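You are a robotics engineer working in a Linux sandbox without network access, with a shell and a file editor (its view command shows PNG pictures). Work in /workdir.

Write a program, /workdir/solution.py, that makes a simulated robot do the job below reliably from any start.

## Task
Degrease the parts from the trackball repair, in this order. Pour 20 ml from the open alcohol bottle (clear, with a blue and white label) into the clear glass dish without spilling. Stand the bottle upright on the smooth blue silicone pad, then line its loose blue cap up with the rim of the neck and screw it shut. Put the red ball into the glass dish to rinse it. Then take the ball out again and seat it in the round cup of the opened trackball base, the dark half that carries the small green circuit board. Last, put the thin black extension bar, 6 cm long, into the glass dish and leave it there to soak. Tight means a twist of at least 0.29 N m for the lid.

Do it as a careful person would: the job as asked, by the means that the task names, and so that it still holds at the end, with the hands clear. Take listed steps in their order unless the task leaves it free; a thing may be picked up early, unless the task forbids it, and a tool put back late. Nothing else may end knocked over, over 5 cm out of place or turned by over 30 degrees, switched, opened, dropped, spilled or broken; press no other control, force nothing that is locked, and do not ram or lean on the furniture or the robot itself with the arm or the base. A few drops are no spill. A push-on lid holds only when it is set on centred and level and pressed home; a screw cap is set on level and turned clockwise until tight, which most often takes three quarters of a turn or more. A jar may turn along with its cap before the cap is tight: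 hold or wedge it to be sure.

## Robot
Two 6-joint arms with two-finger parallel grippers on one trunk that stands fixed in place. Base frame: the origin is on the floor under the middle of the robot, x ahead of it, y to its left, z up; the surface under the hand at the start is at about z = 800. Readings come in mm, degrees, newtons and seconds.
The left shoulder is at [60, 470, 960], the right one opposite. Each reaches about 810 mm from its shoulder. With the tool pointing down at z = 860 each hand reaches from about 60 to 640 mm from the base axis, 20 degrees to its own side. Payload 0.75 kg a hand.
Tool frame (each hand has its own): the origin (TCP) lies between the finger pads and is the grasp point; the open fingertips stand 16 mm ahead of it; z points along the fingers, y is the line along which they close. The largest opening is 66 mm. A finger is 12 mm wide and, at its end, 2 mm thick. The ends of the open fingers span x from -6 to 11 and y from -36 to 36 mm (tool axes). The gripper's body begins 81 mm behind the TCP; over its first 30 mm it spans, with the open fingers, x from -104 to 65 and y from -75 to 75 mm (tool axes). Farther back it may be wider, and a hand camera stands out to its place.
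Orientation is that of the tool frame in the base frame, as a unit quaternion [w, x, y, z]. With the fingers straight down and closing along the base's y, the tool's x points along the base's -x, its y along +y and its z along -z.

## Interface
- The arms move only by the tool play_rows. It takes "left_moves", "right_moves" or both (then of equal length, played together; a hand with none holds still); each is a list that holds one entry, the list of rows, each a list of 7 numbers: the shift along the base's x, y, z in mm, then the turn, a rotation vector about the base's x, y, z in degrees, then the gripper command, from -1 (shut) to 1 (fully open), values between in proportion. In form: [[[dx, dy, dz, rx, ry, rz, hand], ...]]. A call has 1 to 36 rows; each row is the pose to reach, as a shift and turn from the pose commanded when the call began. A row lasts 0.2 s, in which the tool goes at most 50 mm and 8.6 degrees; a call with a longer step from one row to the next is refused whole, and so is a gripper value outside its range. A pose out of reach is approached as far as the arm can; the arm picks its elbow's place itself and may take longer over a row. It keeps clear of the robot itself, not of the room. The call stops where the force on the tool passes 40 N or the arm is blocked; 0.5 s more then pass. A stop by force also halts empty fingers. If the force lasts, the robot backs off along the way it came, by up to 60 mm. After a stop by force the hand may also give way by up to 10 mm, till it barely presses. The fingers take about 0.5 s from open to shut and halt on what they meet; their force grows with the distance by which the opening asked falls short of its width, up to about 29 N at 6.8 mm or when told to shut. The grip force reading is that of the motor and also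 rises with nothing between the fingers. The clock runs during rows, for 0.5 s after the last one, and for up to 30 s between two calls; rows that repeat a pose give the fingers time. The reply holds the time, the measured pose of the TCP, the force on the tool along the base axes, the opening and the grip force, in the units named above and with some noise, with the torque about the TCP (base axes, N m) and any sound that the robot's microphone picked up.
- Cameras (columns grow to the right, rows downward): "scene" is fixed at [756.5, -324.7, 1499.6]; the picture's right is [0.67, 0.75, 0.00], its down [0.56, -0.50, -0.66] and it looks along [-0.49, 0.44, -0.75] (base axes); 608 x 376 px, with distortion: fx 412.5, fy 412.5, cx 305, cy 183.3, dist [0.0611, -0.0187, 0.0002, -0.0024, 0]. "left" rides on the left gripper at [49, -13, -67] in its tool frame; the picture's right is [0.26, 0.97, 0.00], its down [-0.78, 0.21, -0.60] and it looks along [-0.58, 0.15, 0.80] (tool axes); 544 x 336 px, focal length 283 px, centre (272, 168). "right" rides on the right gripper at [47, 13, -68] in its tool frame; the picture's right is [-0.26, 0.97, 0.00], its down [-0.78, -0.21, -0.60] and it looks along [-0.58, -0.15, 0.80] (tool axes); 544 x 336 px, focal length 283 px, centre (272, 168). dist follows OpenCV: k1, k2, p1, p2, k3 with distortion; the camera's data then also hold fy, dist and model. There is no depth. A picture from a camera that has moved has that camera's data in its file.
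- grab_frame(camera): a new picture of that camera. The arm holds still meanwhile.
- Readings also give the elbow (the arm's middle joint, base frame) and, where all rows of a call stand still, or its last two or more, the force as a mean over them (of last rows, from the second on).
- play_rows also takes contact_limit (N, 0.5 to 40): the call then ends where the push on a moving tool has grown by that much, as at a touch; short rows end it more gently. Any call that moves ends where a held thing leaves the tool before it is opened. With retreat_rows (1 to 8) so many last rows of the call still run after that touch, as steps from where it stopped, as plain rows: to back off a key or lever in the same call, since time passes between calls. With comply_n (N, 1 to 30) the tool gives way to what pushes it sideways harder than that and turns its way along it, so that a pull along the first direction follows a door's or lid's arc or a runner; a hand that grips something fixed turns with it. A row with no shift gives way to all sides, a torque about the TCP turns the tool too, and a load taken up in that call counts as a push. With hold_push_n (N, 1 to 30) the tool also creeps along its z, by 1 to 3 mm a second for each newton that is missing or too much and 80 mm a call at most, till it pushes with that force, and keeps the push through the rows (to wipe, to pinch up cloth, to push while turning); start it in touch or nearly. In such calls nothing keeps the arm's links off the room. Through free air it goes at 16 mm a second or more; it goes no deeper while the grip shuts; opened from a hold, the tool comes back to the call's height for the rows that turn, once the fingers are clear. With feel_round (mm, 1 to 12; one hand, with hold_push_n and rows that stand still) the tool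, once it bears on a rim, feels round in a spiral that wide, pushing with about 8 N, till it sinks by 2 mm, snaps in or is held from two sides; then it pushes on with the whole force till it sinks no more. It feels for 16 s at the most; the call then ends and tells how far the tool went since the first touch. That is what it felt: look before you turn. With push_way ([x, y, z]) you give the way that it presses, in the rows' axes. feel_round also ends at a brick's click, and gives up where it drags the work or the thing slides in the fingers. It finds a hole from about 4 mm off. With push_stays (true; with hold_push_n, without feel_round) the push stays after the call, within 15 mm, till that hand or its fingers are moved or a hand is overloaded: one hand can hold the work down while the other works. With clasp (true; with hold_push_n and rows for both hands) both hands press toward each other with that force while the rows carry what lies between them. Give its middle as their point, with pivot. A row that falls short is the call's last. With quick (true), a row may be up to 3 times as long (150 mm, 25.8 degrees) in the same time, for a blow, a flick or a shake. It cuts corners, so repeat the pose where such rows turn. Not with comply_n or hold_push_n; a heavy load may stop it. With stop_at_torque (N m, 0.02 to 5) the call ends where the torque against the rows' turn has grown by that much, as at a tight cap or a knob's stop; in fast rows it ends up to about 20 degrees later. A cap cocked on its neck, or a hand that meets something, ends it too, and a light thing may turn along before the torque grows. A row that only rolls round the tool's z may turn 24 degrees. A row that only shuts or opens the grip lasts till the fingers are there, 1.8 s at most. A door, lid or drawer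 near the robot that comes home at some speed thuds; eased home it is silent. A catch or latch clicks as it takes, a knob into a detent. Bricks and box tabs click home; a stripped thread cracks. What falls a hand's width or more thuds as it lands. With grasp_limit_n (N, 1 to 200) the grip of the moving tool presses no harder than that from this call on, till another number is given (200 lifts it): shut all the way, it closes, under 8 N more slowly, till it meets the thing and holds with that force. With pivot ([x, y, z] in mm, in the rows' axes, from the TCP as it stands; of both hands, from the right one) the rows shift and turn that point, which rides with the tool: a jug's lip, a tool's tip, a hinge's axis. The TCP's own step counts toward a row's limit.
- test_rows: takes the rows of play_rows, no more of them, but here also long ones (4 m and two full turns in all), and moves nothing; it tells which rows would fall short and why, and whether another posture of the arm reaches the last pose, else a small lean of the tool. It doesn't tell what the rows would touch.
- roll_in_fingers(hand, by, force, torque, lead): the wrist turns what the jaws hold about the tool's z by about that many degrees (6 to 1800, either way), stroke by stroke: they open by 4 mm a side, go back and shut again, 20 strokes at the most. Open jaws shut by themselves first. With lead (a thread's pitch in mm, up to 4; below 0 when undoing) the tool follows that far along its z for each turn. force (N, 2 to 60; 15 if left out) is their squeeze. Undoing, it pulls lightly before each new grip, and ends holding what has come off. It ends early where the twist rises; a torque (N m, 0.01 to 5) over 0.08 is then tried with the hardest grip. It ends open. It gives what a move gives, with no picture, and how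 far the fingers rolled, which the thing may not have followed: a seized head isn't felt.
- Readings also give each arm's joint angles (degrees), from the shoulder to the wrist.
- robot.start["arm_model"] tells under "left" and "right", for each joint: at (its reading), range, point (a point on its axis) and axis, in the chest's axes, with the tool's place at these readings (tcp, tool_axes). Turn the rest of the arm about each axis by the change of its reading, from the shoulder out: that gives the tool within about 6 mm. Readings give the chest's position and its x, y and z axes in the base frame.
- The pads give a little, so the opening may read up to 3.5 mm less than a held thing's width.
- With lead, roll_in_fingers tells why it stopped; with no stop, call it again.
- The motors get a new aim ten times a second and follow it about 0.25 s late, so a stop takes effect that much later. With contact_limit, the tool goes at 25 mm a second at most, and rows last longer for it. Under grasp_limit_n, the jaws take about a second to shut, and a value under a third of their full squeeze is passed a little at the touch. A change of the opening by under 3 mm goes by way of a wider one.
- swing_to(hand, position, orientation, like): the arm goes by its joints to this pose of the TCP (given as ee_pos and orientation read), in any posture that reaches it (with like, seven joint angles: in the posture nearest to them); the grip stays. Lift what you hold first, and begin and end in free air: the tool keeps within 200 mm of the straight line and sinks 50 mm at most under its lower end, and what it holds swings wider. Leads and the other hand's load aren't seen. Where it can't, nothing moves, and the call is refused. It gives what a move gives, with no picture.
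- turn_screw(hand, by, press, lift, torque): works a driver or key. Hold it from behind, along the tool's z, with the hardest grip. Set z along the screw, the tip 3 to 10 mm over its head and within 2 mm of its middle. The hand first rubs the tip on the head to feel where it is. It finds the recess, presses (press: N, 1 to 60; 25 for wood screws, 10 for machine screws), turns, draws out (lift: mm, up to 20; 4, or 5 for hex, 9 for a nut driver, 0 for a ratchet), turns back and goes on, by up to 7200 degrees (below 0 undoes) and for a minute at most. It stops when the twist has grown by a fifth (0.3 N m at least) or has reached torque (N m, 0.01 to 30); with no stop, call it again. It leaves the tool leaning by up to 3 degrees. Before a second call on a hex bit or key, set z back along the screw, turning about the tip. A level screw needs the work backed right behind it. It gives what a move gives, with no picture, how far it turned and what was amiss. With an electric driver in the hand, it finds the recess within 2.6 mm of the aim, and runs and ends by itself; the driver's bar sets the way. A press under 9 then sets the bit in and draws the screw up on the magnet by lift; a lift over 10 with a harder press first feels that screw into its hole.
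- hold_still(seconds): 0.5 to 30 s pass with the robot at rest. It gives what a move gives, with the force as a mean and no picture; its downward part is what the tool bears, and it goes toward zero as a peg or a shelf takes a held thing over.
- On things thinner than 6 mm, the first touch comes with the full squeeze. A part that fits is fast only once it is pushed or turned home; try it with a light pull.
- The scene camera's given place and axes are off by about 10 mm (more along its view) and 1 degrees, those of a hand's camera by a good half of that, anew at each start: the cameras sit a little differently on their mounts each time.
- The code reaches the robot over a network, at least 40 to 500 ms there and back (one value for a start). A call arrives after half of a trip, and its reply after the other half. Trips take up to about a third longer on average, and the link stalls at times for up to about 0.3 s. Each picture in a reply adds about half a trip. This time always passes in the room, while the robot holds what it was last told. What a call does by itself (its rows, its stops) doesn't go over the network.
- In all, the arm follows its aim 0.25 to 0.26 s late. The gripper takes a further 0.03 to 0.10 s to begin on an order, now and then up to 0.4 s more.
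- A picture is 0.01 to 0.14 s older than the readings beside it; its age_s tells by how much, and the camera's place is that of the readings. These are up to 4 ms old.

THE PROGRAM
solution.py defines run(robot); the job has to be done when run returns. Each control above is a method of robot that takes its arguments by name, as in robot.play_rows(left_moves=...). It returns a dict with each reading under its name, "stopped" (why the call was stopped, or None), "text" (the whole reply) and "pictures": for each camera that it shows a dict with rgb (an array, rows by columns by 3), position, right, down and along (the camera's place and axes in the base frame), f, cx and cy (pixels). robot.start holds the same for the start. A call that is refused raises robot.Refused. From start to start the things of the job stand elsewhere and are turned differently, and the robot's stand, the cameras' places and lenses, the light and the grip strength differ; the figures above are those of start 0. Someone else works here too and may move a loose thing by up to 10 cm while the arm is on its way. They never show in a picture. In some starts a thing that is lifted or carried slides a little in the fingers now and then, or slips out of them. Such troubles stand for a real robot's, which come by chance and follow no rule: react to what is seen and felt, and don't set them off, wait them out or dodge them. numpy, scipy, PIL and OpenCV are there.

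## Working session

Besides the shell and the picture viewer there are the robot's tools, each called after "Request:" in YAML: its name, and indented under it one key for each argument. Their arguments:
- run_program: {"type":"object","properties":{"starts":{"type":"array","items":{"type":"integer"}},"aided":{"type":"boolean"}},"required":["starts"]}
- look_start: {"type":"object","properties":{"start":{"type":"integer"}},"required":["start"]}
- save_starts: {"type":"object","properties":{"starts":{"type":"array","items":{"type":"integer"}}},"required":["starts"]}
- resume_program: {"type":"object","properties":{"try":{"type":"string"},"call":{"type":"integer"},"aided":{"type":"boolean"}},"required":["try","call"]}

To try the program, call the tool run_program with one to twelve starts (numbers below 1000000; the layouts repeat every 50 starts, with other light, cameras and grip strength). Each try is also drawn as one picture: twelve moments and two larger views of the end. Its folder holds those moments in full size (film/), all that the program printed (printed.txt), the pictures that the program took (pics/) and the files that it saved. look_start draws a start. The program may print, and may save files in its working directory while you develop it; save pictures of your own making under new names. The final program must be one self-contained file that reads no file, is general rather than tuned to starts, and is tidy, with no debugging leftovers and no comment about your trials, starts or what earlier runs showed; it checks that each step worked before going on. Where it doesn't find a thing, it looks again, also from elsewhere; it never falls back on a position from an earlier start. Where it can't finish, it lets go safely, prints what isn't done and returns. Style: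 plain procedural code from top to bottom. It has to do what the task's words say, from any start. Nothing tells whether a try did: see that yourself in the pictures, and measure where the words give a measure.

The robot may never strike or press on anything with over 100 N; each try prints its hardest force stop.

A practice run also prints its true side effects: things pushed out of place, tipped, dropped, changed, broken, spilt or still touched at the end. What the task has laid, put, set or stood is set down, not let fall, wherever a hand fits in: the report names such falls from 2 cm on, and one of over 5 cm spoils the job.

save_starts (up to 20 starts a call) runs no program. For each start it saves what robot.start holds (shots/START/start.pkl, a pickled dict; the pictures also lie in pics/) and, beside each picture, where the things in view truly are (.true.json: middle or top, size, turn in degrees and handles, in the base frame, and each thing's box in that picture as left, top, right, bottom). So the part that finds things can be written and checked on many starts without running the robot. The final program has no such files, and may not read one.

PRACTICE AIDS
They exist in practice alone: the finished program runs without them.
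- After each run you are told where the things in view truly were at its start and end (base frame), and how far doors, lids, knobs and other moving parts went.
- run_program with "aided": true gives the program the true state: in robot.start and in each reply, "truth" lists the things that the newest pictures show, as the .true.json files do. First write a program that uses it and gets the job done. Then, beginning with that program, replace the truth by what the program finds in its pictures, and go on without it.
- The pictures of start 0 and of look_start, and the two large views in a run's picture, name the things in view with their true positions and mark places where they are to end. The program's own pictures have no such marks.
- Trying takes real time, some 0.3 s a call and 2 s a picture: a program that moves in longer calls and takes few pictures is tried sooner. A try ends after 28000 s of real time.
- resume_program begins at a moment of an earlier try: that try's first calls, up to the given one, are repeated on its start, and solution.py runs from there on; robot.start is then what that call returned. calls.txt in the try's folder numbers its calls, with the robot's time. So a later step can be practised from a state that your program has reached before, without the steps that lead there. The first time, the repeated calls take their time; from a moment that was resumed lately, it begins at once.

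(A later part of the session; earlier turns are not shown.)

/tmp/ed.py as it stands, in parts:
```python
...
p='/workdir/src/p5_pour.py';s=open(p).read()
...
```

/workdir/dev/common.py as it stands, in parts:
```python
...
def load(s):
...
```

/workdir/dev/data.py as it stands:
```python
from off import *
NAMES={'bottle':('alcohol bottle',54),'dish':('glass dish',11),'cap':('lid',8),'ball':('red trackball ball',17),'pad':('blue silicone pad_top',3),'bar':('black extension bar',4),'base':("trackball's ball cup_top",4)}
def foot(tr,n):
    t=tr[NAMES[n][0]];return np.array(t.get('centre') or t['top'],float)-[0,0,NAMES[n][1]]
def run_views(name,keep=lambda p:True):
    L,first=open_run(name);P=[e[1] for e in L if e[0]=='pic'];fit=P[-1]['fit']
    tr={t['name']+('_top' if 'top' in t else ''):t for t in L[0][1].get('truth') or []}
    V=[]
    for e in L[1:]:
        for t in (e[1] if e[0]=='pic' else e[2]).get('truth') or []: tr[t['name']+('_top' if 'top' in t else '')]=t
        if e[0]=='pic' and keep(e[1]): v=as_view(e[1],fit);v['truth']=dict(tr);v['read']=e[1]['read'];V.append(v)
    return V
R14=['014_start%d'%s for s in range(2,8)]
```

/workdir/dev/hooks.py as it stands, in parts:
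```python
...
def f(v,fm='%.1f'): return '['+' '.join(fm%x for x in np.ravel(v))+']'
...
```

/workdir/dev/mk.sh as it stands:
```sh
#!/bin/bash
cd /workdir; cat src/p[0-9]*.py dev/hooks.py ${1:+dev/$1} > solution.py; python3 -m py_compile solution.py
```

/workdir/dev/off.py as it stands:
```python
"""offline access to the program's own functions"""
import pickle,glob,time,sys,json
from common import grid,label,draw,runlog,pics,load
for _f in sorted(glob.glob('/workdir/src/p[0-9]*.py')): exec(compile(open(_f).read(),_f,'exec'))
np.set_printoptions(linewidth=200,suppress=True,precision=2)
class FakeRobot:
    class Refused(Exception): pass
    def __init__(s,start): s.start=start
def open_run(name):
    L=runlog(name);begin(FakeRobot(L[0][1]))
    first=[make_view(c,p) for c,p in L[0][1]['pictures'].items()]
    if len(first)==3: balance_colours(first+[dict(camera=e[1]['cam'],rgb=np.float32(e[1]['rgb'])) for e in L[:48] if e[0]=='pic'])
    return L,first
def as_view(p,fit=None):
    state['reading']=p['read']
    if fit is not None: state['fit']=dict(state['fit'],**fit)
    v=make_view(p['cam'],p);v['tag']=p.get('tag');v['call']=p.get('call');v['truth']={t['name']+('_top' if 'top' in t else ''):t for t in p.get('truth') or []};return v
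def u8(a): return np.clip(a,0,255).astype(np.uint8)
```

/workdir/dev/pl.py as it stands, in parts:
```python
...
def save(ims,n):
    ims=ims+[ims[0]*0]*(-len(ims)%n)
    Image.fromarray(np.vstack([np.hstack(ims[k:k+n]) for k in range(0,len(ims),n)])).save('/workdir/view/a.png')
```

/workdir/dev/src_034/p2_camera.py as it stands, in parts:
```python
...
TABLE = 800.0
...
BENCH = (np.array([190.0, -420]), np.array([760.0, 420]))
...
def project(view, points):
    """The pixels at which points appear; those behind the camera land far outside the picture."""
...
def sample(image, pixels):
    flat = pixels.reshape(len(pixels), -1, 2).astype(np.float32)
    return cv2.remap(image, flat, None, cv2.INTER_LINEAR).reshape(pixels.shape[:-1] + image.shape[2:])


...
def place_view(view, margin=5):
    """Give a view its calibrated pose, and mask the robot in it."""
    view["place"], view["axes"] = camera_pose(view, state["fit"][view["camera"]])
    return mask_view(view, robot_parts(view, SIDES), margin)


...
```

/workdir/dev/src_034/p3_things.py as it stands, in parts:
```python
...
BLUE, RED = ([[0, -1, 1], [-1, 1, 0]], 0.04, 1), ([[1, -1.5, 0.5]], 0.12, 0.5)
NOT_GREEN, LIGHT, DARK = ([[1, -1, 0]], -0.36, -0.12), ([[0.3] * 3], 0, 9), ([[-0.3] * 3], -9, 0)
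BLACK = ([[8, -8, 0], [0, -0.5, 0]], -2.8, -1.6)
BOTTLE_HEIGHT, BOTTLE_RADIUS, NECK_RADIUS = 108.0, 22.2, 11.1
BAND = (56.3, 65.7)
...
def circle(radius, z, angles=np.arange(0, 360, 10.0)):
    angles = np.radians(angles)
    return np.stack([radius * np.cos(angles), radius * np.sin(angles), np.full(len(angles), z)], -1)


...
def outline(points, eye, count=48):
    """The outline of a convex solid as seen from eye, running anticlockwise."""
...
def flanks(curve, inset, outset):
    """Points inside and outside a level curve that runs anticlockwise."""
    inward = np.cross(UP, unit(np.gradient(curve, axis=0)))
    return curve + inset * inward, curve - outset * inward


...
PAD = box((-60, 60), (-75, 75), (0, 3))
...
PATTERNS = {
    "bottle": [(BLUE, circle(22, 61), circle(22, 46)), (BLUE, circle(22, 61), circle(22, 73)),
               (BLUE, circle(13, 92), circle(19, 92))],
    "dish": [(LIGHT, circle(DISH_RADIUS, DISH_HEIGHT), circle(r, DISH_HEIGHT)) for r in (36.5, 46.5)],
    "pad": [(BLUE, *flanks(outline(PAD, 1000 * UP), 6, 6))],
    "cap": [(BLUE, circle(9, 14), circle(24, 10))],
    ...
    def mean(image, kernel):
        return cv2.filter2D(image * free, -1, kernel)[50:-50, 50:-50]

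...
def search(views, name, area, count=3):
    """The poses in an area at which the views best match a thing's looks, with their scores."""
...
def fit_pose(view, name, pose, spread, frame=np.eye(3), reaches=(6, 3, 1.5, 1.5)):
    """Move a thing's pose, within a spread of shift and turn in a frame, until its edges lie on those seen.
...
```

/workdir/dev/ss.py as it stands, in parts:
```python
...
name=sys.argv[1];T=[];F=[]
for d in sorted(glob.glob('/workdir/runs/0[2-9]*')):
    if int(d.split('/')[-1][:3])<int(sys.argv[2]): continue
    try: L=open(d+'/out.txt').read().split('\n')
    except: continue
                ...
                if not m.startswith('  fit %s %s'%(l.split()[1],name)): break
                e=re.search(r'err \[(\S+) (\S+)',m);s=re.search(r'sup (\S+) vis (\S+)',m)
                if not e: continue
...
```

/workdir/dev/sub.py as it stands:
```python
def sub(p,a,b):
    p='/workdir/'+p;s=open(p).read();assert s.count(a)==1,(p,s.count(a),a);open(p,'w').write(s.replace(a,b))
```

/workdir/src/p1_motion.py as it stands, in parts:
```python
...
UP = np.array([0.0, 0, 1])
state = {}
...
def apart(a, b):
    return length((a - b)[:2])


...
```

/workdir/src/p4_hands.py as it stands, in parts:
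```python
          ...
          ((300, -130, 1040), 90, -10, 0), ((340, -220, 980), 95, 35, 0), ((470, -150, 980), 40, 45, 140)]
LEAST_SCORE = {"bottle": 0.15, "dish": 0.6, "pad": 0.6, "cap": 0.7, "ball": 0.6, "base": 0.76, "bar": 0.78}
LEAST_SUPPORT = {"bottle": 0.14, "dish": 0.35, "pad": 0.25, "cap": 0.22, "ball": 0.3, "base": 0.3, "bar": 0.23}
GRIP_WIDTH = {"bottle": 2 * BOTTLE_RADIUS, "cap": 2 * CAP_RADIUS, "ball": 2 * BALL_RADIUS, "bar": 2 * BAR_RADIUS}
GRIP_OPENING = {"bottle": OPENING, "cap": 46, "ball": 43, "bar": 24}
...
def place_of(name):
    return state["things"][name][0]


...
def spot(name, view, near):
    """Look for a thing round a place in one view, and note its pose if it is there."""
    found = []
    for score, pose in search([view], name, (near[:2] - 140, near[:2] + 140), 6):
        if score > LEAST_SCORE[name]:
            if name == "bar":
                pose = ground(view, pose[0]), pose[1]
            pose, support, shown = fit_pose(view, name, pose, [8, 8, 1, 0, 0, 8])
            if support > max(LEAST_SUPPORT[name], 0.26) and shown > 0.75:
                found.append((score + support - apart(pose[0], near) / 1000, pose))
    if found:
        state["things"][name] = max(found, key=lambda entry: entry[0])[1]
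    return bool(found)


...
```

View /workdir/view/bar427.png

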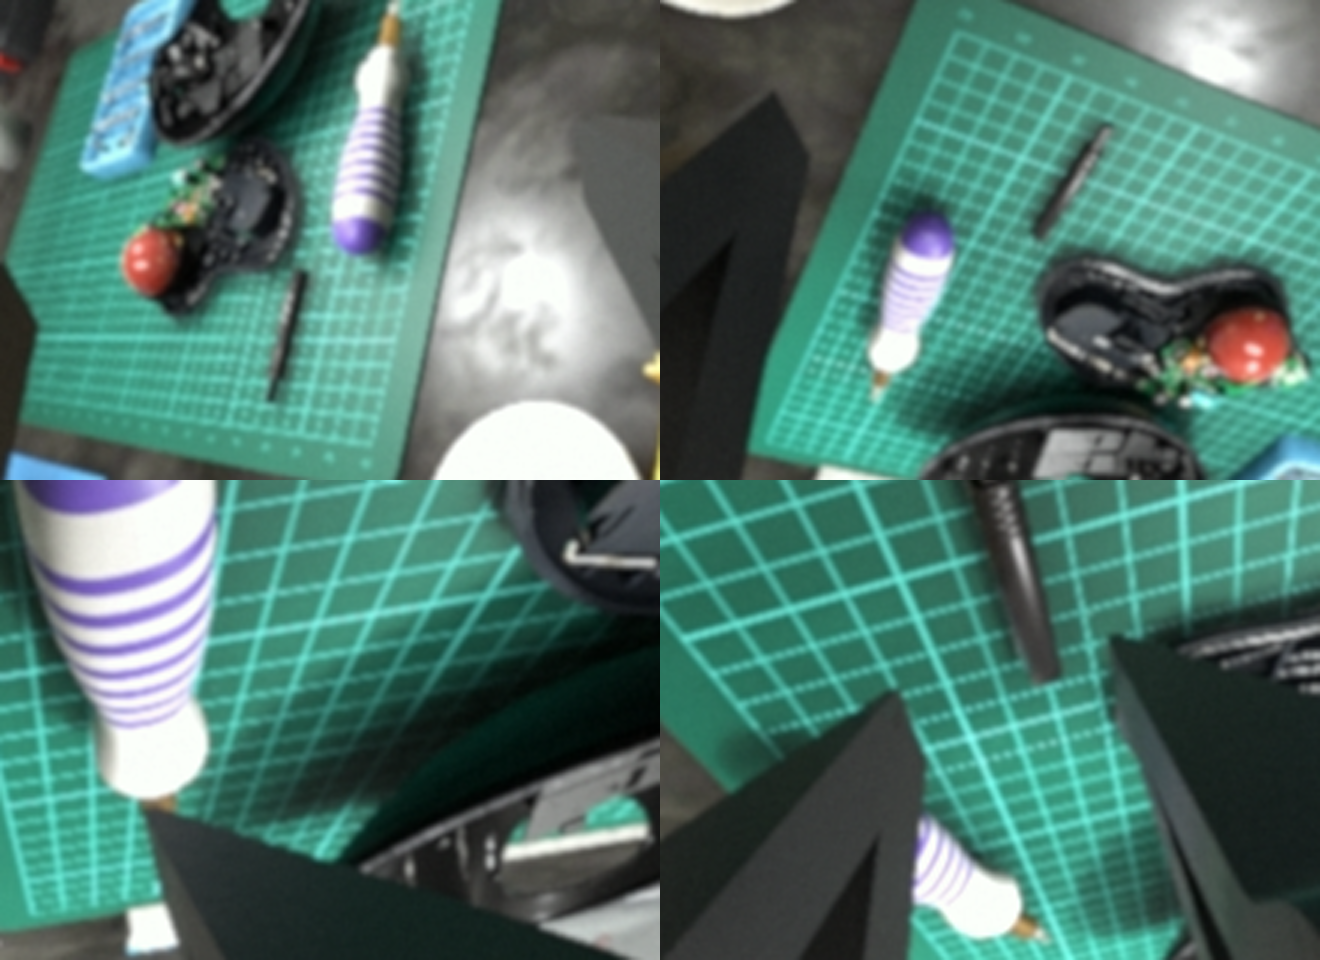

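```bash
cd /workdir/dev && cat > cs.py <<'E'
"""cs.py firstrun: lowest best supports of close-up fits, by thing and step"""
import glob,re,sys,numpy as np,collections
R=collections.defaultdict(dict)
for d in sorted(glob.glob('/workdir/runs/0[2-9]*')):
    n=int(d.split('/')[-1][:3])
    if n<int(sys.argv[1]) or n==39 or d.endswith('038_start301'): continue
    try: L=open(d+'/out.txt').read().split('\n')
    except: continue
    S=set();step=''
    for l in L:
        w=l.split()
        if l.startswith('> grasp'): step='grasp'
        elif l.startswith('  @'): step='held' if step=='grasp' else step
        elif l.startswith('> '): step=w[3]
        if l.startswith('  search'): S.add(w[1])
        if l.startswith('  fit') and w[1] not in S:
            s=float(re.search(r'sup (\S+)',l)[1]);k=d.split('/')[-1].replace('_start','/')+':'+w[1]
            R[w[2],step,w[3] if step=='tip_out' else ''][k]=max(s,R[w[2],step,w[3] if step=='tip_out' else ''].get(k,0))
for k,v in sorted(R.items()): print(*k,len(v),'med %.2f'%np.median(list(v.values())),*['%.2f(%s)'%(s,n) for n,s in sorted(v.items(),key=lambda x:x[1])[:4]])
E
python3 cs.py 33
```

```text
ball carry  94 med 0.80 0.50(034/223:313) 0.53(041/402:376) 0.55(033/111:324) 0.57(034/233:300)
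ball grasp  188 med 0.91 0.73(040/139:315) 0.73(040/29:301) 0.75(041/431:353) 0.76(038/352:313)
bar carry  47 med 0.61 0.41(034/223:352) 0.46(038/352:397) 0.48(038/335:370) 0.48(041/419:358)
bar grasp  96 med 0.75 0.31(041/427:406) 0.33(041/427:404) 0.44(041/415:354) 0.51(041/415:356)
bar held  47 med 0.57 0.45(038/305:416) 0.45(040/106:415) 0.45(040/16:403) 0.46(033/111:358)
base carry  47 med 0.75 0.56(041/423:340) 0.57(040/16:366) 0.59(033/139:321) 0.60(034/223:311)
bottle cap_on_bottle  94 med 0.67 0.37(038/311:296) 0.38(038/335:275) 0.40(040/139:306) 0.42(038/305:324)
bottle grasp  248 med 0.52 0.23(038/335:205) 0.25(040/139:222) 0.26(041/415:67) 0.28(040/38:223)
bottle held  77 med 0.49 0.03(037/335:71) 0.31(033/135:71) 0.31(038/335:71) 0.32(038/305:72)
bottle measure_fill  227 med 0.48 0.33(037/308:167) 0.40(037/311:63) 0.40(040/106:202) 0.41(033/114:58)
bottle stand_bottle  144 med 0.51 0.24(037/308:152) 0.33(038/335:156) 0.33(041/425:184) 0.33(041/425:185)
bottle tip_out r 40 med 0.50 0.26(041/425:84) 0.30(040/29:83) 0.31(040/305:87) 0.35(040/38:89)
bottle watch_tilt  432 med 0.41 0.00(033/118:91) 0.00(033/118:97) 0.00(033/118:102) 0.00(033/139:82)
cap cap_on_bottle  47 med 0.84 0.73(033/139:268) 0.73(041/427:315) 0.75(038/305:324) 0.76(033/114:283)
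cap grasp  94 med 0.92 0.72(034/228:172) 0.75(033/111:186) 0.75(041/412:220) 0.77(040/305:218)
cap held  47 med 0.97 0.87(041/425:226) 0.89(041/423:200) 0.92(033/111:193) 0.92(040/139:212)
cap set_cap_on  106 med 0.94 0.81(040/18:279) 0.85(034/234:232) 0.86(033/111:210) 0.88(041/425:244)
dish carry  94 med 0.77 0.53(034/224:367) 0.55(034/236:379) 0.57(033/111:363) 0.57(034/231:361)
dish tip_out l 72 med 0.80 0.62(041/408:100) 0.65(041/402:109) 0.66(036/215:171) 0.71(036/215:267)
neck set_cap_on  53 med 0.87 0.62(034/224:211) 0.63(040/301:257) 0.65(034/234:204) 0.69(034/221:206)
```

```bash
cd /workdir/dev && python3 - <<'E'
from sub import sub
sub('src/p4_hands.py','''LEAST_SCORE = {"bottle": 0.15, "dish": 0.6, "pad": 0.6, "cap": 0.7, "ball": 0.6, "base": 0.76, "bar": 0.78}
LEAST_SUPPORT = {"bottle": 0.14, "dish": 0.35, "pad": 0.25, "cap": 0.22, "ball": 0.3, "base": 0.3, "bar": 0.23}
''','''# How well a thing must match its looks, and what share of its edges must be found from afar and from close by.
LEAST_SCORE = {"bottle": 0.15, "dish": 0.6, "pad": 0.55, "cap": 0.7, "ball": 0.6, "base": 0.76, "bar": 0.84}
FAR_SUPPORT = {"bottle": 0.26, "dish": 0.35, "pad": 0.3, "cap": 0.28, "ball": 0.22, "base": 0.22, "bar": 0.1}
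LEAST_SUPPORT = {"bottle": 0.14, "dish": 0.35, "cap": 0.22, "ball": 0.3, "base": 0.3, "bar": 0.25}
''')
sub('src/p4_hands.py','if support > max(LEAST_SUPPORT[name], 0.26) and shown > 0.75:','if support > FAR_SUPPORT[name] and shown > 0.75:')
E
grep -n '"pad"' ../src/*.py | cut -c1-150; python3 - <<'E'
import glob,re,numpy as np
# highest false scores in spot() searches (all candidates), for base and pad
for name,truth in (('base',(591,45)),('pad',(420,150)),('bar',None)):
    F=[]
    for d in sorted(glob.glob('/workdir/runs/03[1-8]*')+glob.glob('/workdir/runs/04*')):
        for l in open(d+'/out.txt'):
            if re.match(r'  search \d+ %s 1 '%name,l):
                c=[(float(a),int(b),int(c)) for a,b,c in re.findall(r'([\d.]+)\[(-?\d+) (-?\d+)\]',l)]
                if len(c)==6: F.append((c[1][0],c[0][0],c[1][1:],d.split('/')[-1]))
    print(name,sorted(F)[::-1][:6])
E
grep -n "search.*cap\|fit.* cap" ../runs/041_start434/out.txt | cut -c1-170 | head -20
```

```text
../src/p3_things.py:58:          "dish": circle(DISH_RADIUS, DISH_HEIGHT), "pad": PAD, "cap": CAP, "ball": BALL, "base": BASE + 5 * UP,
../src/p3_things.py:60:MIDDLE = {"bottle": 58.0, "dish": 10.0, "pad": 3.0, "cap": CAP_HEIGHT / 2, "ball": BALL_RADIUS, "base": 5.0,
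../src/p3_things.py:62:FOOT = {"bottle": TABLE + 1.5, "dish": TABLE, "pad": TABLE, "cap": TABLE, "ball": TABLE + 5, "base": MAT, "bar": MAT}
../src/p3_things.py:63:YAWS = {"pad": range(0, 180, 6), "base": range(0, 360, 6), "bar": range(0, 180, 5)}
../src/p3_things.py:69:    "pad": [(BLUE, *flanks(outline(PAD, 1000 * UP), 6, 6))],
../src/p3_things.py:101:    return [(outline(SOLIDS[name], eye, 64), {"pad": BLUE, "cap": BLUE, "ball": RED, "bar": BLACK}[name])]
../src/p4_hands.py:10:LEAST_SCORE = {"bottle": 0.15, "dish": 0.6, "pad": 0.55, "cap": 0.7, "ball": 0.6, "base": 0.76, "bar": 0.84}
../src/p4_hands.py:11:FAR_SUPPORT = {"bottle": 0.26, "dish": 0.35, "pad": 0.3, "cap": 0.28, "ball": 0.22, "base": 0.22, "bar": 0.1}
../src/p4_hands.py:31:                      if name not in ("pad", "bar", *but)])
../src/p5_pour.py:161:    pad = at_height(locate("pad"), MAT)
base [(0.75, 0.95, (687, 38), '031_start120'), (0.74, 0.96, (685, 35), '040_start18'), (0.73, 0.97, (688, 41), '031_start103'), (0.73, 0.96, (689, 16), '032_start118'), (0.73, 0.96, (684, 39), '033_start118'), (0.73, 0.94, (684, 49), '034_start221')]
pad [(0.5, 0.95, (420, 122), '034_start236'), (0.49, 0.95, (426, 122), '034_start233'), (0.49, 0.92, (424, 178), '031_start106'), (0.49, 0.9, (424, 178), '031_start106'), (0.49, 0.89, (424, 178), '040_start106'), (0.49, 0.89, (421, 177), '036_start215')]
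bar [(0.82, 0.93, (495, -60), '033_start119'), (0.79, 0.89, (646, -99), '041_start427'), (0.78, 0.93, (574, -234), '041_start427'), (0.77, 0.94, (495, -60), '041_start419'), (0.77, 0.77, (709, 75), '034_start212'), (0.75, 0.92, (699, -8), '041_start415')]
5:  search 47 cap 8 0.96[458 -26] 0.48[372 164] 0.46[372 44]
107:  search 218 cap 1 0.55[468 -20] 0.37[398 80] 0.33[382 36] 0.32[446 84] 0.26[340 110] 0.24[474 38]
108:  search 222 cap 1 0.95[460 -6] 0.74[452 102] 0.57[460 -32] 0.48[412 16] 0.42[428 70] 0.27[374 8]
109:  fit 222 cap l [460.2 -1.6 807.9] moved [0.2 4.4 -0.1] tilt 0.0 sup 0.08 vis 1.00 err [0.2 28.4 -0.1] T 0
110:  fit 222 cap l [455.4 101.8 808.0] moved [3.4 -0.2 0.0] tilt 0.0 sup 0.11 vis 1.00 err [-4.6 131.8 0.0] T 0
111:  search 226 cap 1 0.99[460 -26] 0.72[374 76] 0.60[374 176]
112:  search 229 cap 1 0.66[466 -28] 0.46[378 38] 0.43[376 74] 0.42[474 38] 0.32[402 80] 0.30[344 108]
113:  search 233 cap 1 0.95[460 -6] 0.68[454 100] 0.63[460 -32] 0.53[374 70] 0.48[410 16] 0.45[378 96]
114:  fit 233 cap l [459.6 -1.8 807.9] moved [-0.4 4.2 -0.1] tilt 0.0 sup 0.09 vis 1.00 err [-0.4 28.2 -0.1] T 0
115:  search 236 cap 1 0.78[460 -22] 0.61[412 162] 0.60[370 38] 0.59[368 162] 0.49[440 164] 0.48[368 104]
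116:  fit 236 cap l [461.3 -27.0 807.9] moved [1.3 -5.0 -0.1] tilt 0.0 sup 0.74 vis 0.84 err [1.3 3.0 -0.1] T 0
119:  fit 239 cap l [461.8 -28.2 806.9] moved [0.5 -1.2 -1.0] tilt 0.0 sup 0.92 vis 1.00 err [1.8 1.8 -1.1] T 0
120:  fit 241 cap l [462.2 -28.1 806.9] moved [0.4 0.1 0.0] tilt 0.0 sup 0.97 vis 1.00 err [2.2 1.9 -1.1] T 0
123:  fit 246 cap l [464.3 -30.8 822.3] moved [1.9 0.2 0.9] tilt 0.8 sup 1.00 vis 0.52 err [2.3 2.2 -0.7] T 1
131:  fit 263 cap l [417.2 105.3 934.2] moved [0.3 0.2 -0.1] tilt 0.2 sup 1.00 vis 0.53 err [1.2 1.3 -0.8] T 0
132:  fit 264 cap l [417.3 105.5 934.1] moved [0.0 0.1 -0.1] tilt 0.2 sup 0.97 vis 0.52 err [1.3 1.5 -0.9] T 0
150:  fit 336 cap r [418.3 104.8 906.6] moved [-0.1 0.3 -2.4] tilt 2.2 sup 0.90 vis 1.00 err [0.3 1.8 -0.4] T 0
```

```bash
cd /workdir/dev && grep -n "search.*cap\|fit.* cap" ../runs/038_start352/out.txt | cut -c1-170 | head -22; python3 - <<'E'
from data import *
from PIL import Image
ims=[]
for r,cs in (('041_start434',(218,222,236)),('038_start352',(184,188,198))):
    V=run_views(r,lambda p:p['call'] in cs)
    for v in V:
        im=u8(v['rgb']*(0.6+0.4*v['free'][...,None])).copy();c=project(v,foot(v['truth'],'cap')+8*UP);cv2.circle(im,(int(c[0]),int(c[1])),30,(255,0,0),1);ims.append(im)
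while len(ims)<6: ims.append(ims[0]*0)
Image.fromarray(np.vstack([np.hstack(ims[:3]),np.hstack(ims[3:6])])).save('/workdir/view/cap434.png')
E
```

```text
5:  search 47 cap 8 0.74[456 -20] 0.49[368 166] 0.46[462 168]
101:  search 184 cap 1 0.55[448 90] 0.54[468 -16] 0.45[410 98] 0.30[378 80] 0.25[382 40] 0.24[342 104]
102:  search 188 cap 1 0.98[458 -2] 0.69[452 104] 0.64[462 -28] 0.55[376 76] 0.49[414 22] 0.45[376 104]
103:  fit 188 cap l [457.9 3.1 807.9] moved [-0.1 5.1 -0.1] tilt 0.0 sup 0.12 vis 1.00 err [-2.1 33.1 -0.1] T 0
104:  search 192 cap 1 0.69[376 168] 0.61[372 108] 0.51[470 -28]
105:  search 195 cap 1 0.61[366 168] 0.59[464 136] 0.57[462 166] 0.53[462 80] 0.51[376 108] 0.38[428 168]
106:  search 198 cap 1 0.92[456 76] 0.67[452 124] 0.56[372 178] 0.48[450 50] 0.45[398 178] 0.44[424 56]
107:  fit 198 cap l [451.4 78.6 807.9] moved [-4.6 2.6 -0.1] tilt 0.0 sup 0.23 vis 1.00 err [-8.6 108.6 -0.1] T 0
108:  search 201 cap 1 0.74[458 166] 0.67[458 86] 0.61[368 52] 0.60[366 166] 0.57[422 164] 0.50[430 78]
109:  fit 201 cap l [456.5 166.2 807.9] moved [-1.5 0.2 -0.1] tilt 0.0 sup 0.23 vis 1.00 err [-3.5 196.2 -0.1] T 0
110:  search 204 cap 1 0.97[444 -6] 0.85[452 84] 0.67[452 128] 0.63[358 172] 0.61[464 -32] 0.51[360 50]
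111:  fit 204 cap l [440.8 -4.8 807.9] moved [-3.2 1.2 -0.1] tilt 0.0 sup 0.20 vis 1.00 err [-19.2 25.2 -0.1] T 0
112:  fit 204 cap l [446.7 89.5 807.9] moved [-5.3 5.5 -0.1] tilt 0.0 sup 0.11 vis 1.00 err [-13.3 119.5 -0.1] T 0
113:  search 208 cap 1 0.95[458 -2] 0.66[462 -28] 0.65[452 104] 0.61[376 84] 0.49[408 28] 0.48[378 110]
114:  fit 208 cap l [460.9 1.8 808.0] moved [2.9 3.8 -0.0] tilt 0.0 sup 0.14 vis 1.00 err [0.9 31.8 -0.0] T 0
115:  search 212 cap 1 0.99[460 -24] 0.58[460 44] 0.58[460 72] 0.54[378 44] 0.39[430 44] 0.35[596 -126]
116:  fit 212 cap l [460.1 -23.0 807.8] moved [0.1 1.0 -0.2] tilt 0.0 sup 0.55 vis 1.00 err [0.1 7.0 -0.2] T 0
119:  fit 215 cap l [460.6 -23.2 807.0] moved [0.5 -0.3 -0.9] tilt 0.0 sup 0.92 vis 1.00 err [0.6 6.8 -1.0] T 0
120:  fit 217 cap l [461.5 -23.4 806.3] moved [0.9 -0.2 -0.7] tilt 0.0 sup 0.92 vis 1.00 err [1.5 6.6 -1.7] T 0
123:  fit 221 cap l [463.7 -24.8 820.6] moved [1.2 -0.2 0.4] tilt 0.7 sup 0.97 vis 0.56 err [1.7 6.2 -1.4] T 0
131:  fit 238 cap l [418.7 106.7 933.9] moved [2.0 -0.5 -0.4] tilt 2.5 sup 1.00 vis 0.58 err [-0.3 5.7 -2.1] T 3
132:  fit 239 cap l [418.7 106.7 933.8] moved [0.0 -0.0 -0.1] tilt 2.4 sup 1.00 vis 0.58 err [-0.3 5.7 -2.2] T 3
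```

View /workdir/view/cap434.png

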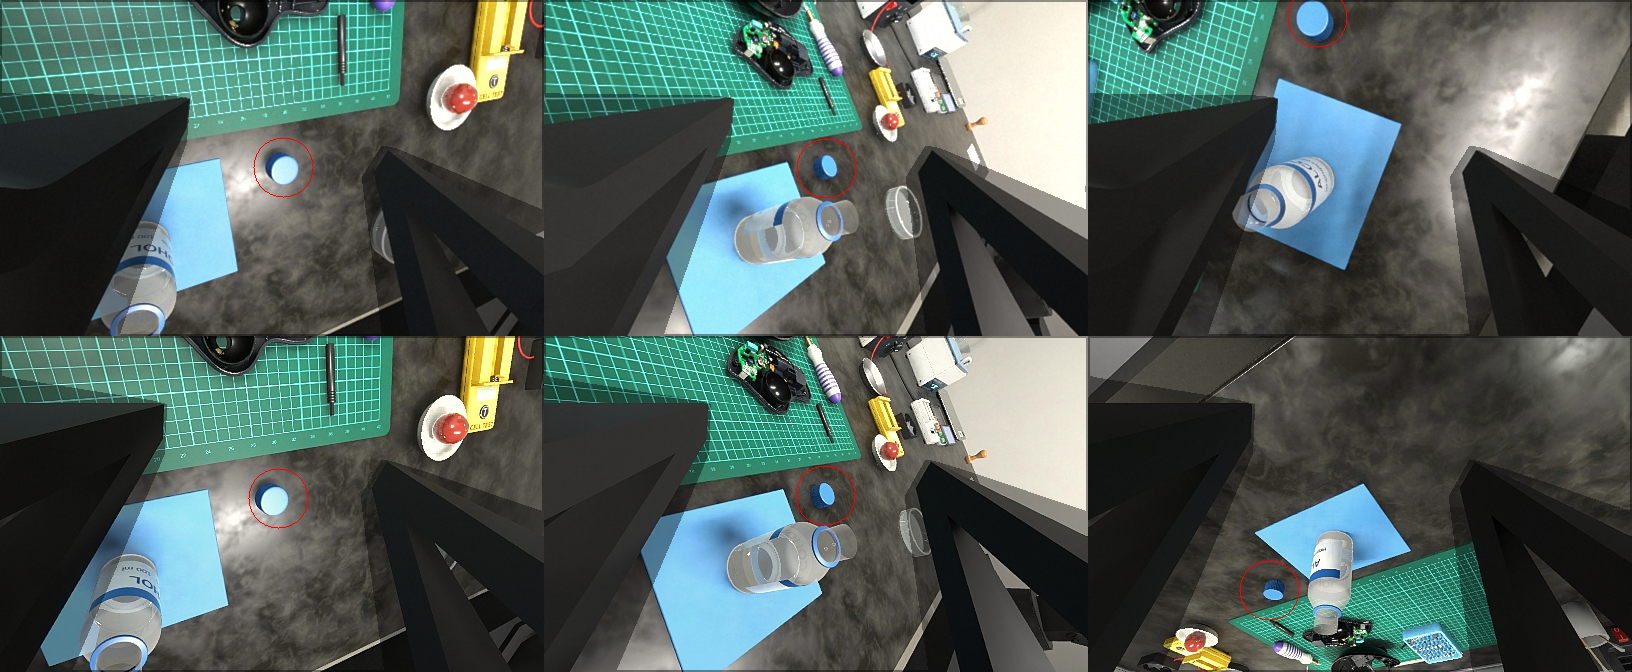

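```bash
cd /workdir/dev && cat > sp.py <<'E'
"""collect spot() views for cap and pad"""
from data import *
import re,os
D={'cap':[],'pad':[]}
for d in sorted(glob.glob('/workdir/runs/03[1348]*')+glob.glob('/workdir/runs/04*')):
    if d.endswith('038_start301'): continue
    want={}
    for l in open(d+'/out.txt'):
        m=re.match(r'  search (\d+) (cap|pad) 1 ',l)
        if m and l.count('[')==6: want[int(m[1])]=m[2]
    for v in run_views(d.split('/')[-1],lambda p:p['call'] in want):
        v['run']=d.split('/')[-1];v['rgb']=v['rgb'].astype(np.float16);v['free']=v['free'].astype(np.uint8);D[want[v['call']]].append(v)
pickle.dump(D,open('/tmp/spots.pkl','wb'));print({k:len(v) for k,v in D.items()})
E
python3 sp.py; cat > sp2.py <<'E'
from data import *
import off
from multiprocessing import Pool
D=pickle.load(open('/tmp/spots.pkl','rb'))
name=sys.argv[1]
def one(i):
    v=dict(D[name][i]);v['rgb']=np.float32(v['rgb']);v['free']=np.float32(v['free']);t=foot(v['truth'],name)
    vis=sample(v['free'],project(v,t+circle(14,8))).mean()
    out=[]
    for s,p in search([v],name,(t[:2]-140,t[:2]+140),4):
        if s>0.45:
            q,sup,sh=fit_pose(v,name,p,[8,8,1,0,0,8]);out.append((round(float(s),2),round(float(sup),2),round(float(sh),2),round(float(apart(q[0],t)))))
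    return v['run'].replace('_start','/')+':%d'%v['call'],vis,out
_e=off.edges_of
for k,pat in eval(sys.argv[2]):
    C=([[-k,k-1,1],[-1,1,0]],0.04,1)
    off.PATTERNS[name]=[(C,circle(*pat[0]),circle(*pat[1]))] if pat else [(C,*off.PATTERNS[name][0][1:])]
    off.edges_of=lambda n,e:[(p,C) for p,_ in _e(n,e)]
    with Pool(8) as P: R=P.map(one,range(len(D[name])))
    T=[(max([o for o in out if o[3]<13] or [(0,0,0,0)]),n) for n,vis,out in R if vis>0.9];F=[(o,n) for n,_,out in R for o in out if o[3]>=13 and o[2]>0.75]
    print(k,pat,len(T));print('  score',*[(t[0],n) for t,n in sorted(T)[:7]]);print('  sup',*[(t[1],n) for t,n in sorted(T,key=lambda x:x[0][1]) if t[0]][:5])
    print('  false',*sorted(F)[::-1][:3]);print('  false sup',*sorted([f for f in F if f[0][0]>0.65],key=lambda x:-x[0][1])[:3])
E
nproc; OMP_NUM_THREADS=1 python3 sp2.py cap "[(0,((9,14),(24,10))),(0.2,((9,14),(24,10))),(0.2,((12,8),(26,8))),(0.2,((12,8),(30,8))),(0.27,((12,8),(26,8)))]"; OMP_NUM_THREADS=1 python3 sp2.py pad "[(0,0),(0.2,0)]"
```

```text
{'cap': 72, 'pad': 113}
2
0 ((9, 14), (24, 10)) 69
  score (0.54, '038/352:184') (0.55, '041/434:218') (0.57, '041/434:222') (0.59, '038/352:198') (0.61, '038/352:204') (0.63, '041/434:233') (0.64, '038/352:188')
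  sup (0.32, '041/434:218') (0.36, '031/139:225') (0.36, '038/311:201') (0.38, '031/116:160') (0.41, '031/106:204')
  false ((0.98, 0.12, 1.0, 33), '038/352:188') ((0.97, 0.22, 1.0, 32), '038/352:198') ((0.97, 0.2, 1.0, 32), '038/352:204')
  false sup ((0.67, 0.23, 1.0, 114), '038/352:201') ((0.76, 0.22, 1.0, 119), '034/234:175') ((0.97, 0.22, 1.0, 32), '038/352:198')
0.2 ((9, 14), (24, 10)) 69
  score (0.57, '038/352:184') (0.59, '041/434:218') (0.65, '038/352:198') (0.65, '041/434:222') (0.67, '038/352:204') (0.67, '038/352:188') (0.68, '041/434:233')
  sup (0.31, '041/425:214') (0.33, '034/224:183') (0.36, '033/139:177') (0.38, '033/127:190') (0.38, '040/16:224')
  false ((0.98, 0.22, 1.0, 33), '038/352:198') ((0.98, 0.2, 1.0, 32), '038/352:204') ((0.98, 0.13, 1.0, 33), '038/352:188')
  false sup ((0.71, 0.27, 1.0, 84), '034/234:175') ((0.67, 0.23, 1.0, 137), '034/234:175') ((0.98, 0.22, 1.0, 33), '038/352:198')
0.2 ((12, 8), (26, 8)) 69
  score (0.64, '038/352:184') (0.69, '041/434:218') (0.85, '041/434:229') (0.85, '034/234:171') (0.91, '031/125:172') (0.92, '041/425:214') (0.92, '040/301:227')
  sup (0.2, '041/425:214') (0.39, '031/139:262') (0.39, '034/230:175') (0.39, '040/139:202') (0.41, '033/139:177')
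  false ((0.74, 0.16, 1.0, 133), '041/434:222') ((0.73, 0.14, 1.0, 133), '038/352:188') ((0.72, 0.14, 1.0, 80), '034/234:175')
  false sup ((0.66, 0.22, 1.0, 145), '038/352:208') ((0.7, 0.19, 1.0, 126), '040/18:250') ((0.7, 0.16, 1.0, 135), '038/352:208')
0.2 ((12, 8), (30, 8)) 69
  score (0.64, '038/352:184') (0.69, '041/434:218') (0.85, '041/434:229') (0.85, '034/234:171') (0.91, '031/125:172') (0.92, '041/425:214') (0.92, '040/301:227')
  sup (0.2, '041/425:214') (0.39, '031/139:262') (0.39, '034/230:175') (0.39, '040/139:202') (0.41, '033/139:177')
  false ((0.79, 0.15, 1.0, 127), '041/434:222') ((0.79, 0.14, 1.0, 130), '038/352:208') ((0.79, 0.11, 1.0, 135), '038/352:188')
  false sup ((0.76, 0.27, 1.0, 84), '034/234:175') ((0.66, 0.2, 1.0, 129), '033/135:157') ((0.71, 0.18, 1.0, 142), '038/352:208')
0.27 ((12, 8), (26, 8)) 69
  score (0.67, '038/352:184') (0.73, '041/434:218') (0.87, '041/434:229') (0.88, '034/234:171') (0.92, '031/125:172') (0.93, '041/425:214') (0.93, '034/212:200')
  sup (0.25, '041/425:214') (0.36, '031/104:176') (0.39, '031/139:262') (0.41, '034/221:177') (0.42, '033/127:190')
  false ((0.74, 0.16, 1.0, 133), '041/434:222') ((0.73, 0.14, 1.0, 133), '038/352:188') ((0.73, 0.11, 1.0, 80), '034/234:175')
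  false sup ((0.71, 0.18, 1.0, 131), '034/234:175') ((0.68, 0.18, 1.0, 143), '038/352:208') ((0.7, 0.16, 1.0, 135), '038/352:208')
0 0 113
  score (0.63, '040/16:59') (0.64, '041/419:168') (0.71, '034/233:150') (0.73, '031/116:59') (0.73, '031/120:56') (0.73, '038/311:188') (0.74, '038/113:168')
  sup (0.48, '033/111:170') (0.53, '031/116:59') (0.55, '031/116:147') (0.56, '038/335:172') (0.58, '040/38:190')
  false ((0.5, 0.45, 1.0, 26), '034/236:63') ((0.49, 0.38, 1.0, 29), '040/106:63') ((0.49, 0.38, 1.0, 29), '034/233:56')
  false sup
0.2 0 113
  score (0.7, '040/16:59') (0.78, '031/120:56') (0.78, '031/116:59') (0.79, '034/233:150') (0.79, '038/113:168') (0.79, '038/311:188') (0.8, '041/419:168')
  sup (0.47, '041/415:175') (0.53, '031/139:139') (0.56, '031/103:141') (0.56, '033/118:175') (0.56, '040/16:59')
  false ((0.52, 0.34, 1.0, 29), '040/106:63') ((0.52, 0.27, 1.0, 28), '041/415:175') ((0.51, 0.47, 1.0, 30), '034/233:56')
  false sup
```

```bash
cd /workdir/dev && python3 - <<'E'
from sub import sub
sub('src/p3_things.py','''BLACK = ([[8, -8, 0], [0, -0.5, 0]], -2.8, -1.6)
''','''BLACK, PALE_BLUE = ([[8, -8, 0], [0, -0.5, 0]], -2.8, -1.6), ([[-0.2, -0.8, 1], [-1, 1, 0]], 0.04, 1)
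''')
sub('src/p3_things.py','''    "pad": [(BLUE, *flanks(outline(PAD, 1000 * UP), 6, 6))],
    "cap": [(BLUE, circle(9, 14), circle(24, 10))],
''','''    "pad": [(PALE_BLUE, *flanks(outline(PAD, 1000 * UP), 6, 6))],
    "cap": [(PALE_BLUE, circle(12, 8), circle(26, 8))],
''')
sub('src/p4_hands.py','"pad": 0.55, "cap": 0.7,','"pad": 0.6, "cap": 0.62,')
E
cat > sp3.py <<'E'
from data import *
import off
from multiprocessing import Pool
D=pickle.load(open('/tmp/spots.pkl','rb'))
def one(a):
    name,i=a
    v=dict(D[name][i]);v['rgb']=np.float32(v['rgb']);v['free']=np.float32(v['free']);t=foot(v['truth'],name)
    vis=sample(v['free'],project(v,t+circle(14,8))).mean();state['things']={}
    ok=spot(name,v,t)
    return v['run']+':%d'%v['call'],round(float(vis),2),round(float(apart(place_of(name),t)),1) if ok else 999
for name in D:
    with Pool(2) as P: R=P.map(one,[(name,i) for i in range(len(D[name]))])
    print(name,sorted(R,key=lambda r:-r[2])[:6])
def sv(r):
    L,first=open_run(r);P=[e[1] for e in L if e[0]=='pic'];fit=P[-1]['fit'];state['fit']=fit
    tr={t['name']+('_top' if 'top' in t else ''):t for t in L[0][1].get('truth')}
    V=[place_view(v) for v in first]+[as_view(p,fit) for p in P if p['tag']=='survey']
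    O=[v for v in V if v['place'][2]>TABLE+280];out=[]
    for n in('cap','pad'):
        for W in (O,V[-1:]):
            s=search(W,n,BENCH);out.append('%s %.2f/%.2f e%.0f'%(n,s[0][0],s[1][0],apart(s[0][1][0],foot(tr,n))))
    return r+' '+' | '.join(out)
with Pool(2) as P: print(*P.map(sv,[d.split('/')[-1] for d in sorted(glob.glob('/workdir/runs/038*')+glob.glob('/workdir/runs/04*'))]),sep='\n')
E
OMP_NUM_THREADS=1 python3 sp3.py
```

```text
cap [('038_start352:195', 0.0, 999), ('038_start352:201', 0.0, 999), ('034_start223:173', 1.0, 8.1), ('041_start402:236', 1.0, 7.3), ('038_start305:208', 1.0, 7.2), ('038_start352:184', 1.0, 7.1)]
pad [('038_start305:91', 1.0, 10.2), ('040_start305:202', 1.0, 9.7), ('038_start305:195', 1.0, 9.6), ('041_start423:59', 1.0, 8.9), ('041_start423:177', 1.0, 8.8), ('031_start116:59', 1.0, 7.9)]
038_start113 cap 0.99/0.58 e2 | cap 0.99/0.67 e4 | pad 0.97/0.44 e3 | pad 0.98/0.51 e3
038_start301 cap 0.99/0.63 e6 | cap 0.98/0.66 e8 | pad 0.95/0.51 e6 | pad 0.98/0.45 e2
038_start305 cap 1.00/0.61 e8 | cap 1.00/0.73 e7 | pad 0.98/0.49 e6 | pad 0.96/0.55 e6
038_start311 cap 0.99/0.65 e4 | cap 1.00/0.62 e6 | pad 0.98/0.42 e3 | pad 0.99/0.43 e3
038_start326 cap 0.97/0.57 e2 | cap 1.00/0.63 e4 | pad 0.98/0.46 e3 | pad 0.87/0.40 e3
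038_start335 cap 0.96/0.58 e4 | cap 0.91/0.64 e6 | pad 0.99/0.41 e3 | pad 0.99/0.43 e3
038_start352 cap 0.92/0.58 e8 | cap 0.76/0.63 e8 | pad 0.95/0.49 e8 | pad 0.94/0.39 e8
038_start357 cap 0.87/0.59 e2 | cap 0.65/0.63 e2 | pad 0.99/0.39 e6 | pad 0.99/0.40 e6
040_start106 cap 0.99/0.61 e6 | cap 0.97/0.65 e8 | pad 0.99/0.47 e3 | pad 0.99/0.43 e3
040_start139 cap 1.00/0.59 e4 | cap 0.99/0.62 e4 | pad 0.98/0.47 e2 | pad 0.93/0.43 e2
040_start16 cap 0.99/0.64 e6 | cap 1.00/0.63 e2 | pad 0.98/0.45 e3 | pad 0.89/0.43 e3
040_start18 cap 1.00/0.57 e4 | cap 1.00/0.66 e4 | pad 0.97/0.43 e4 | pad 0.98/0.45 e2
040_start29 cap 0.86/0.57 e4 | cap 0.62/0.60 e209 | pad 0.99/0.41 e3 | pad 0.99/0.40 e3
040_start301 cap 0.99/0.62 e6 | cap 0.98/0.67 e8 | pad 0.95/0.50 e6 | pad 0.98/0.45 e2
040_start305 cap 1.00/0.63 e8 | cap 1.00/0.72 e7 | pad 0.98/0.49 e6 | pad 0.96/0.55 e6
040_start38 cap 1.00/0.58 e2 | cap 1.00/0.65 e2 | pad 0.99/0.46 e3 | pad 0.99/0.43 e3
041_start402 cap 0.98/0.61 e8 | cap 0.96/0.64 e8 | pad 0.98/0.40 e4 | pad 0.97/0.43 e4
041_start408 cap 0.99/0.57 e3 | cap 1.00/0.72 e4 | pad 0.96/0.45 e3 | pad 0.91/0.52 e3
041_start412 cap 0.96/0.59 e2 | cap 1.00/0.63 e2 | pad 0.97/0.46 e2 | pad 0.98/0.52 e2
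041_start415 cap 0.99/0.58 e3 | cap 0.99/0.64 e4 | pad 0.97/0.46 e3 | pad 0.97/0.50 e3
041_start419 cap 0.96/0.58 e4 | cap 0.91/0.64 e3 | pad 0.98/0.50 e3 | pad 0.99/0.42 e3
041_start423 cap 1.00/0.64 e7 | cap 1.00/0.71 e6 | pad 0.98/0.46 e6 | pad 0.99/0.51 e6
041_start425 cap 0.99/0.61 e3 | cap 1.00/0.70 e3 | pad 0.99/0.49 e6 | pad 0.99/0.49 e6
041_start427 cap 1.00/0.58 e0 | cap 1.00/0.62 e0 | pad 0.98/0.45 e3 | pad 0.84/0.43 e3
041_start431 cap 1.00/0.60 e4 | cap 1.00/0.69 e6 | pad 0.95/0.45 e3 | pad 0.98/0.51 e3
041_start432 cap 0.99/0.61 e4 | cap 1.00/0.68 e4 | pad 0.98/0.47 e6 | pad 0.98/0.51 e6
041_start434 cap 0.99/0.59 e2 | cap 1.00/0.63 e0 | pad 0.97/0.46 e4 | pad 0.99/0.45 e4
041_start436 cap 0.99/0.58 e2 | cap 1.00/0.64 e2 | pad 0.99/0.48 e3 | pad 0.91/0.43 e3
```

```bash
cd /workdir/dev && ./mk.sh
```

```text
(no output)
```

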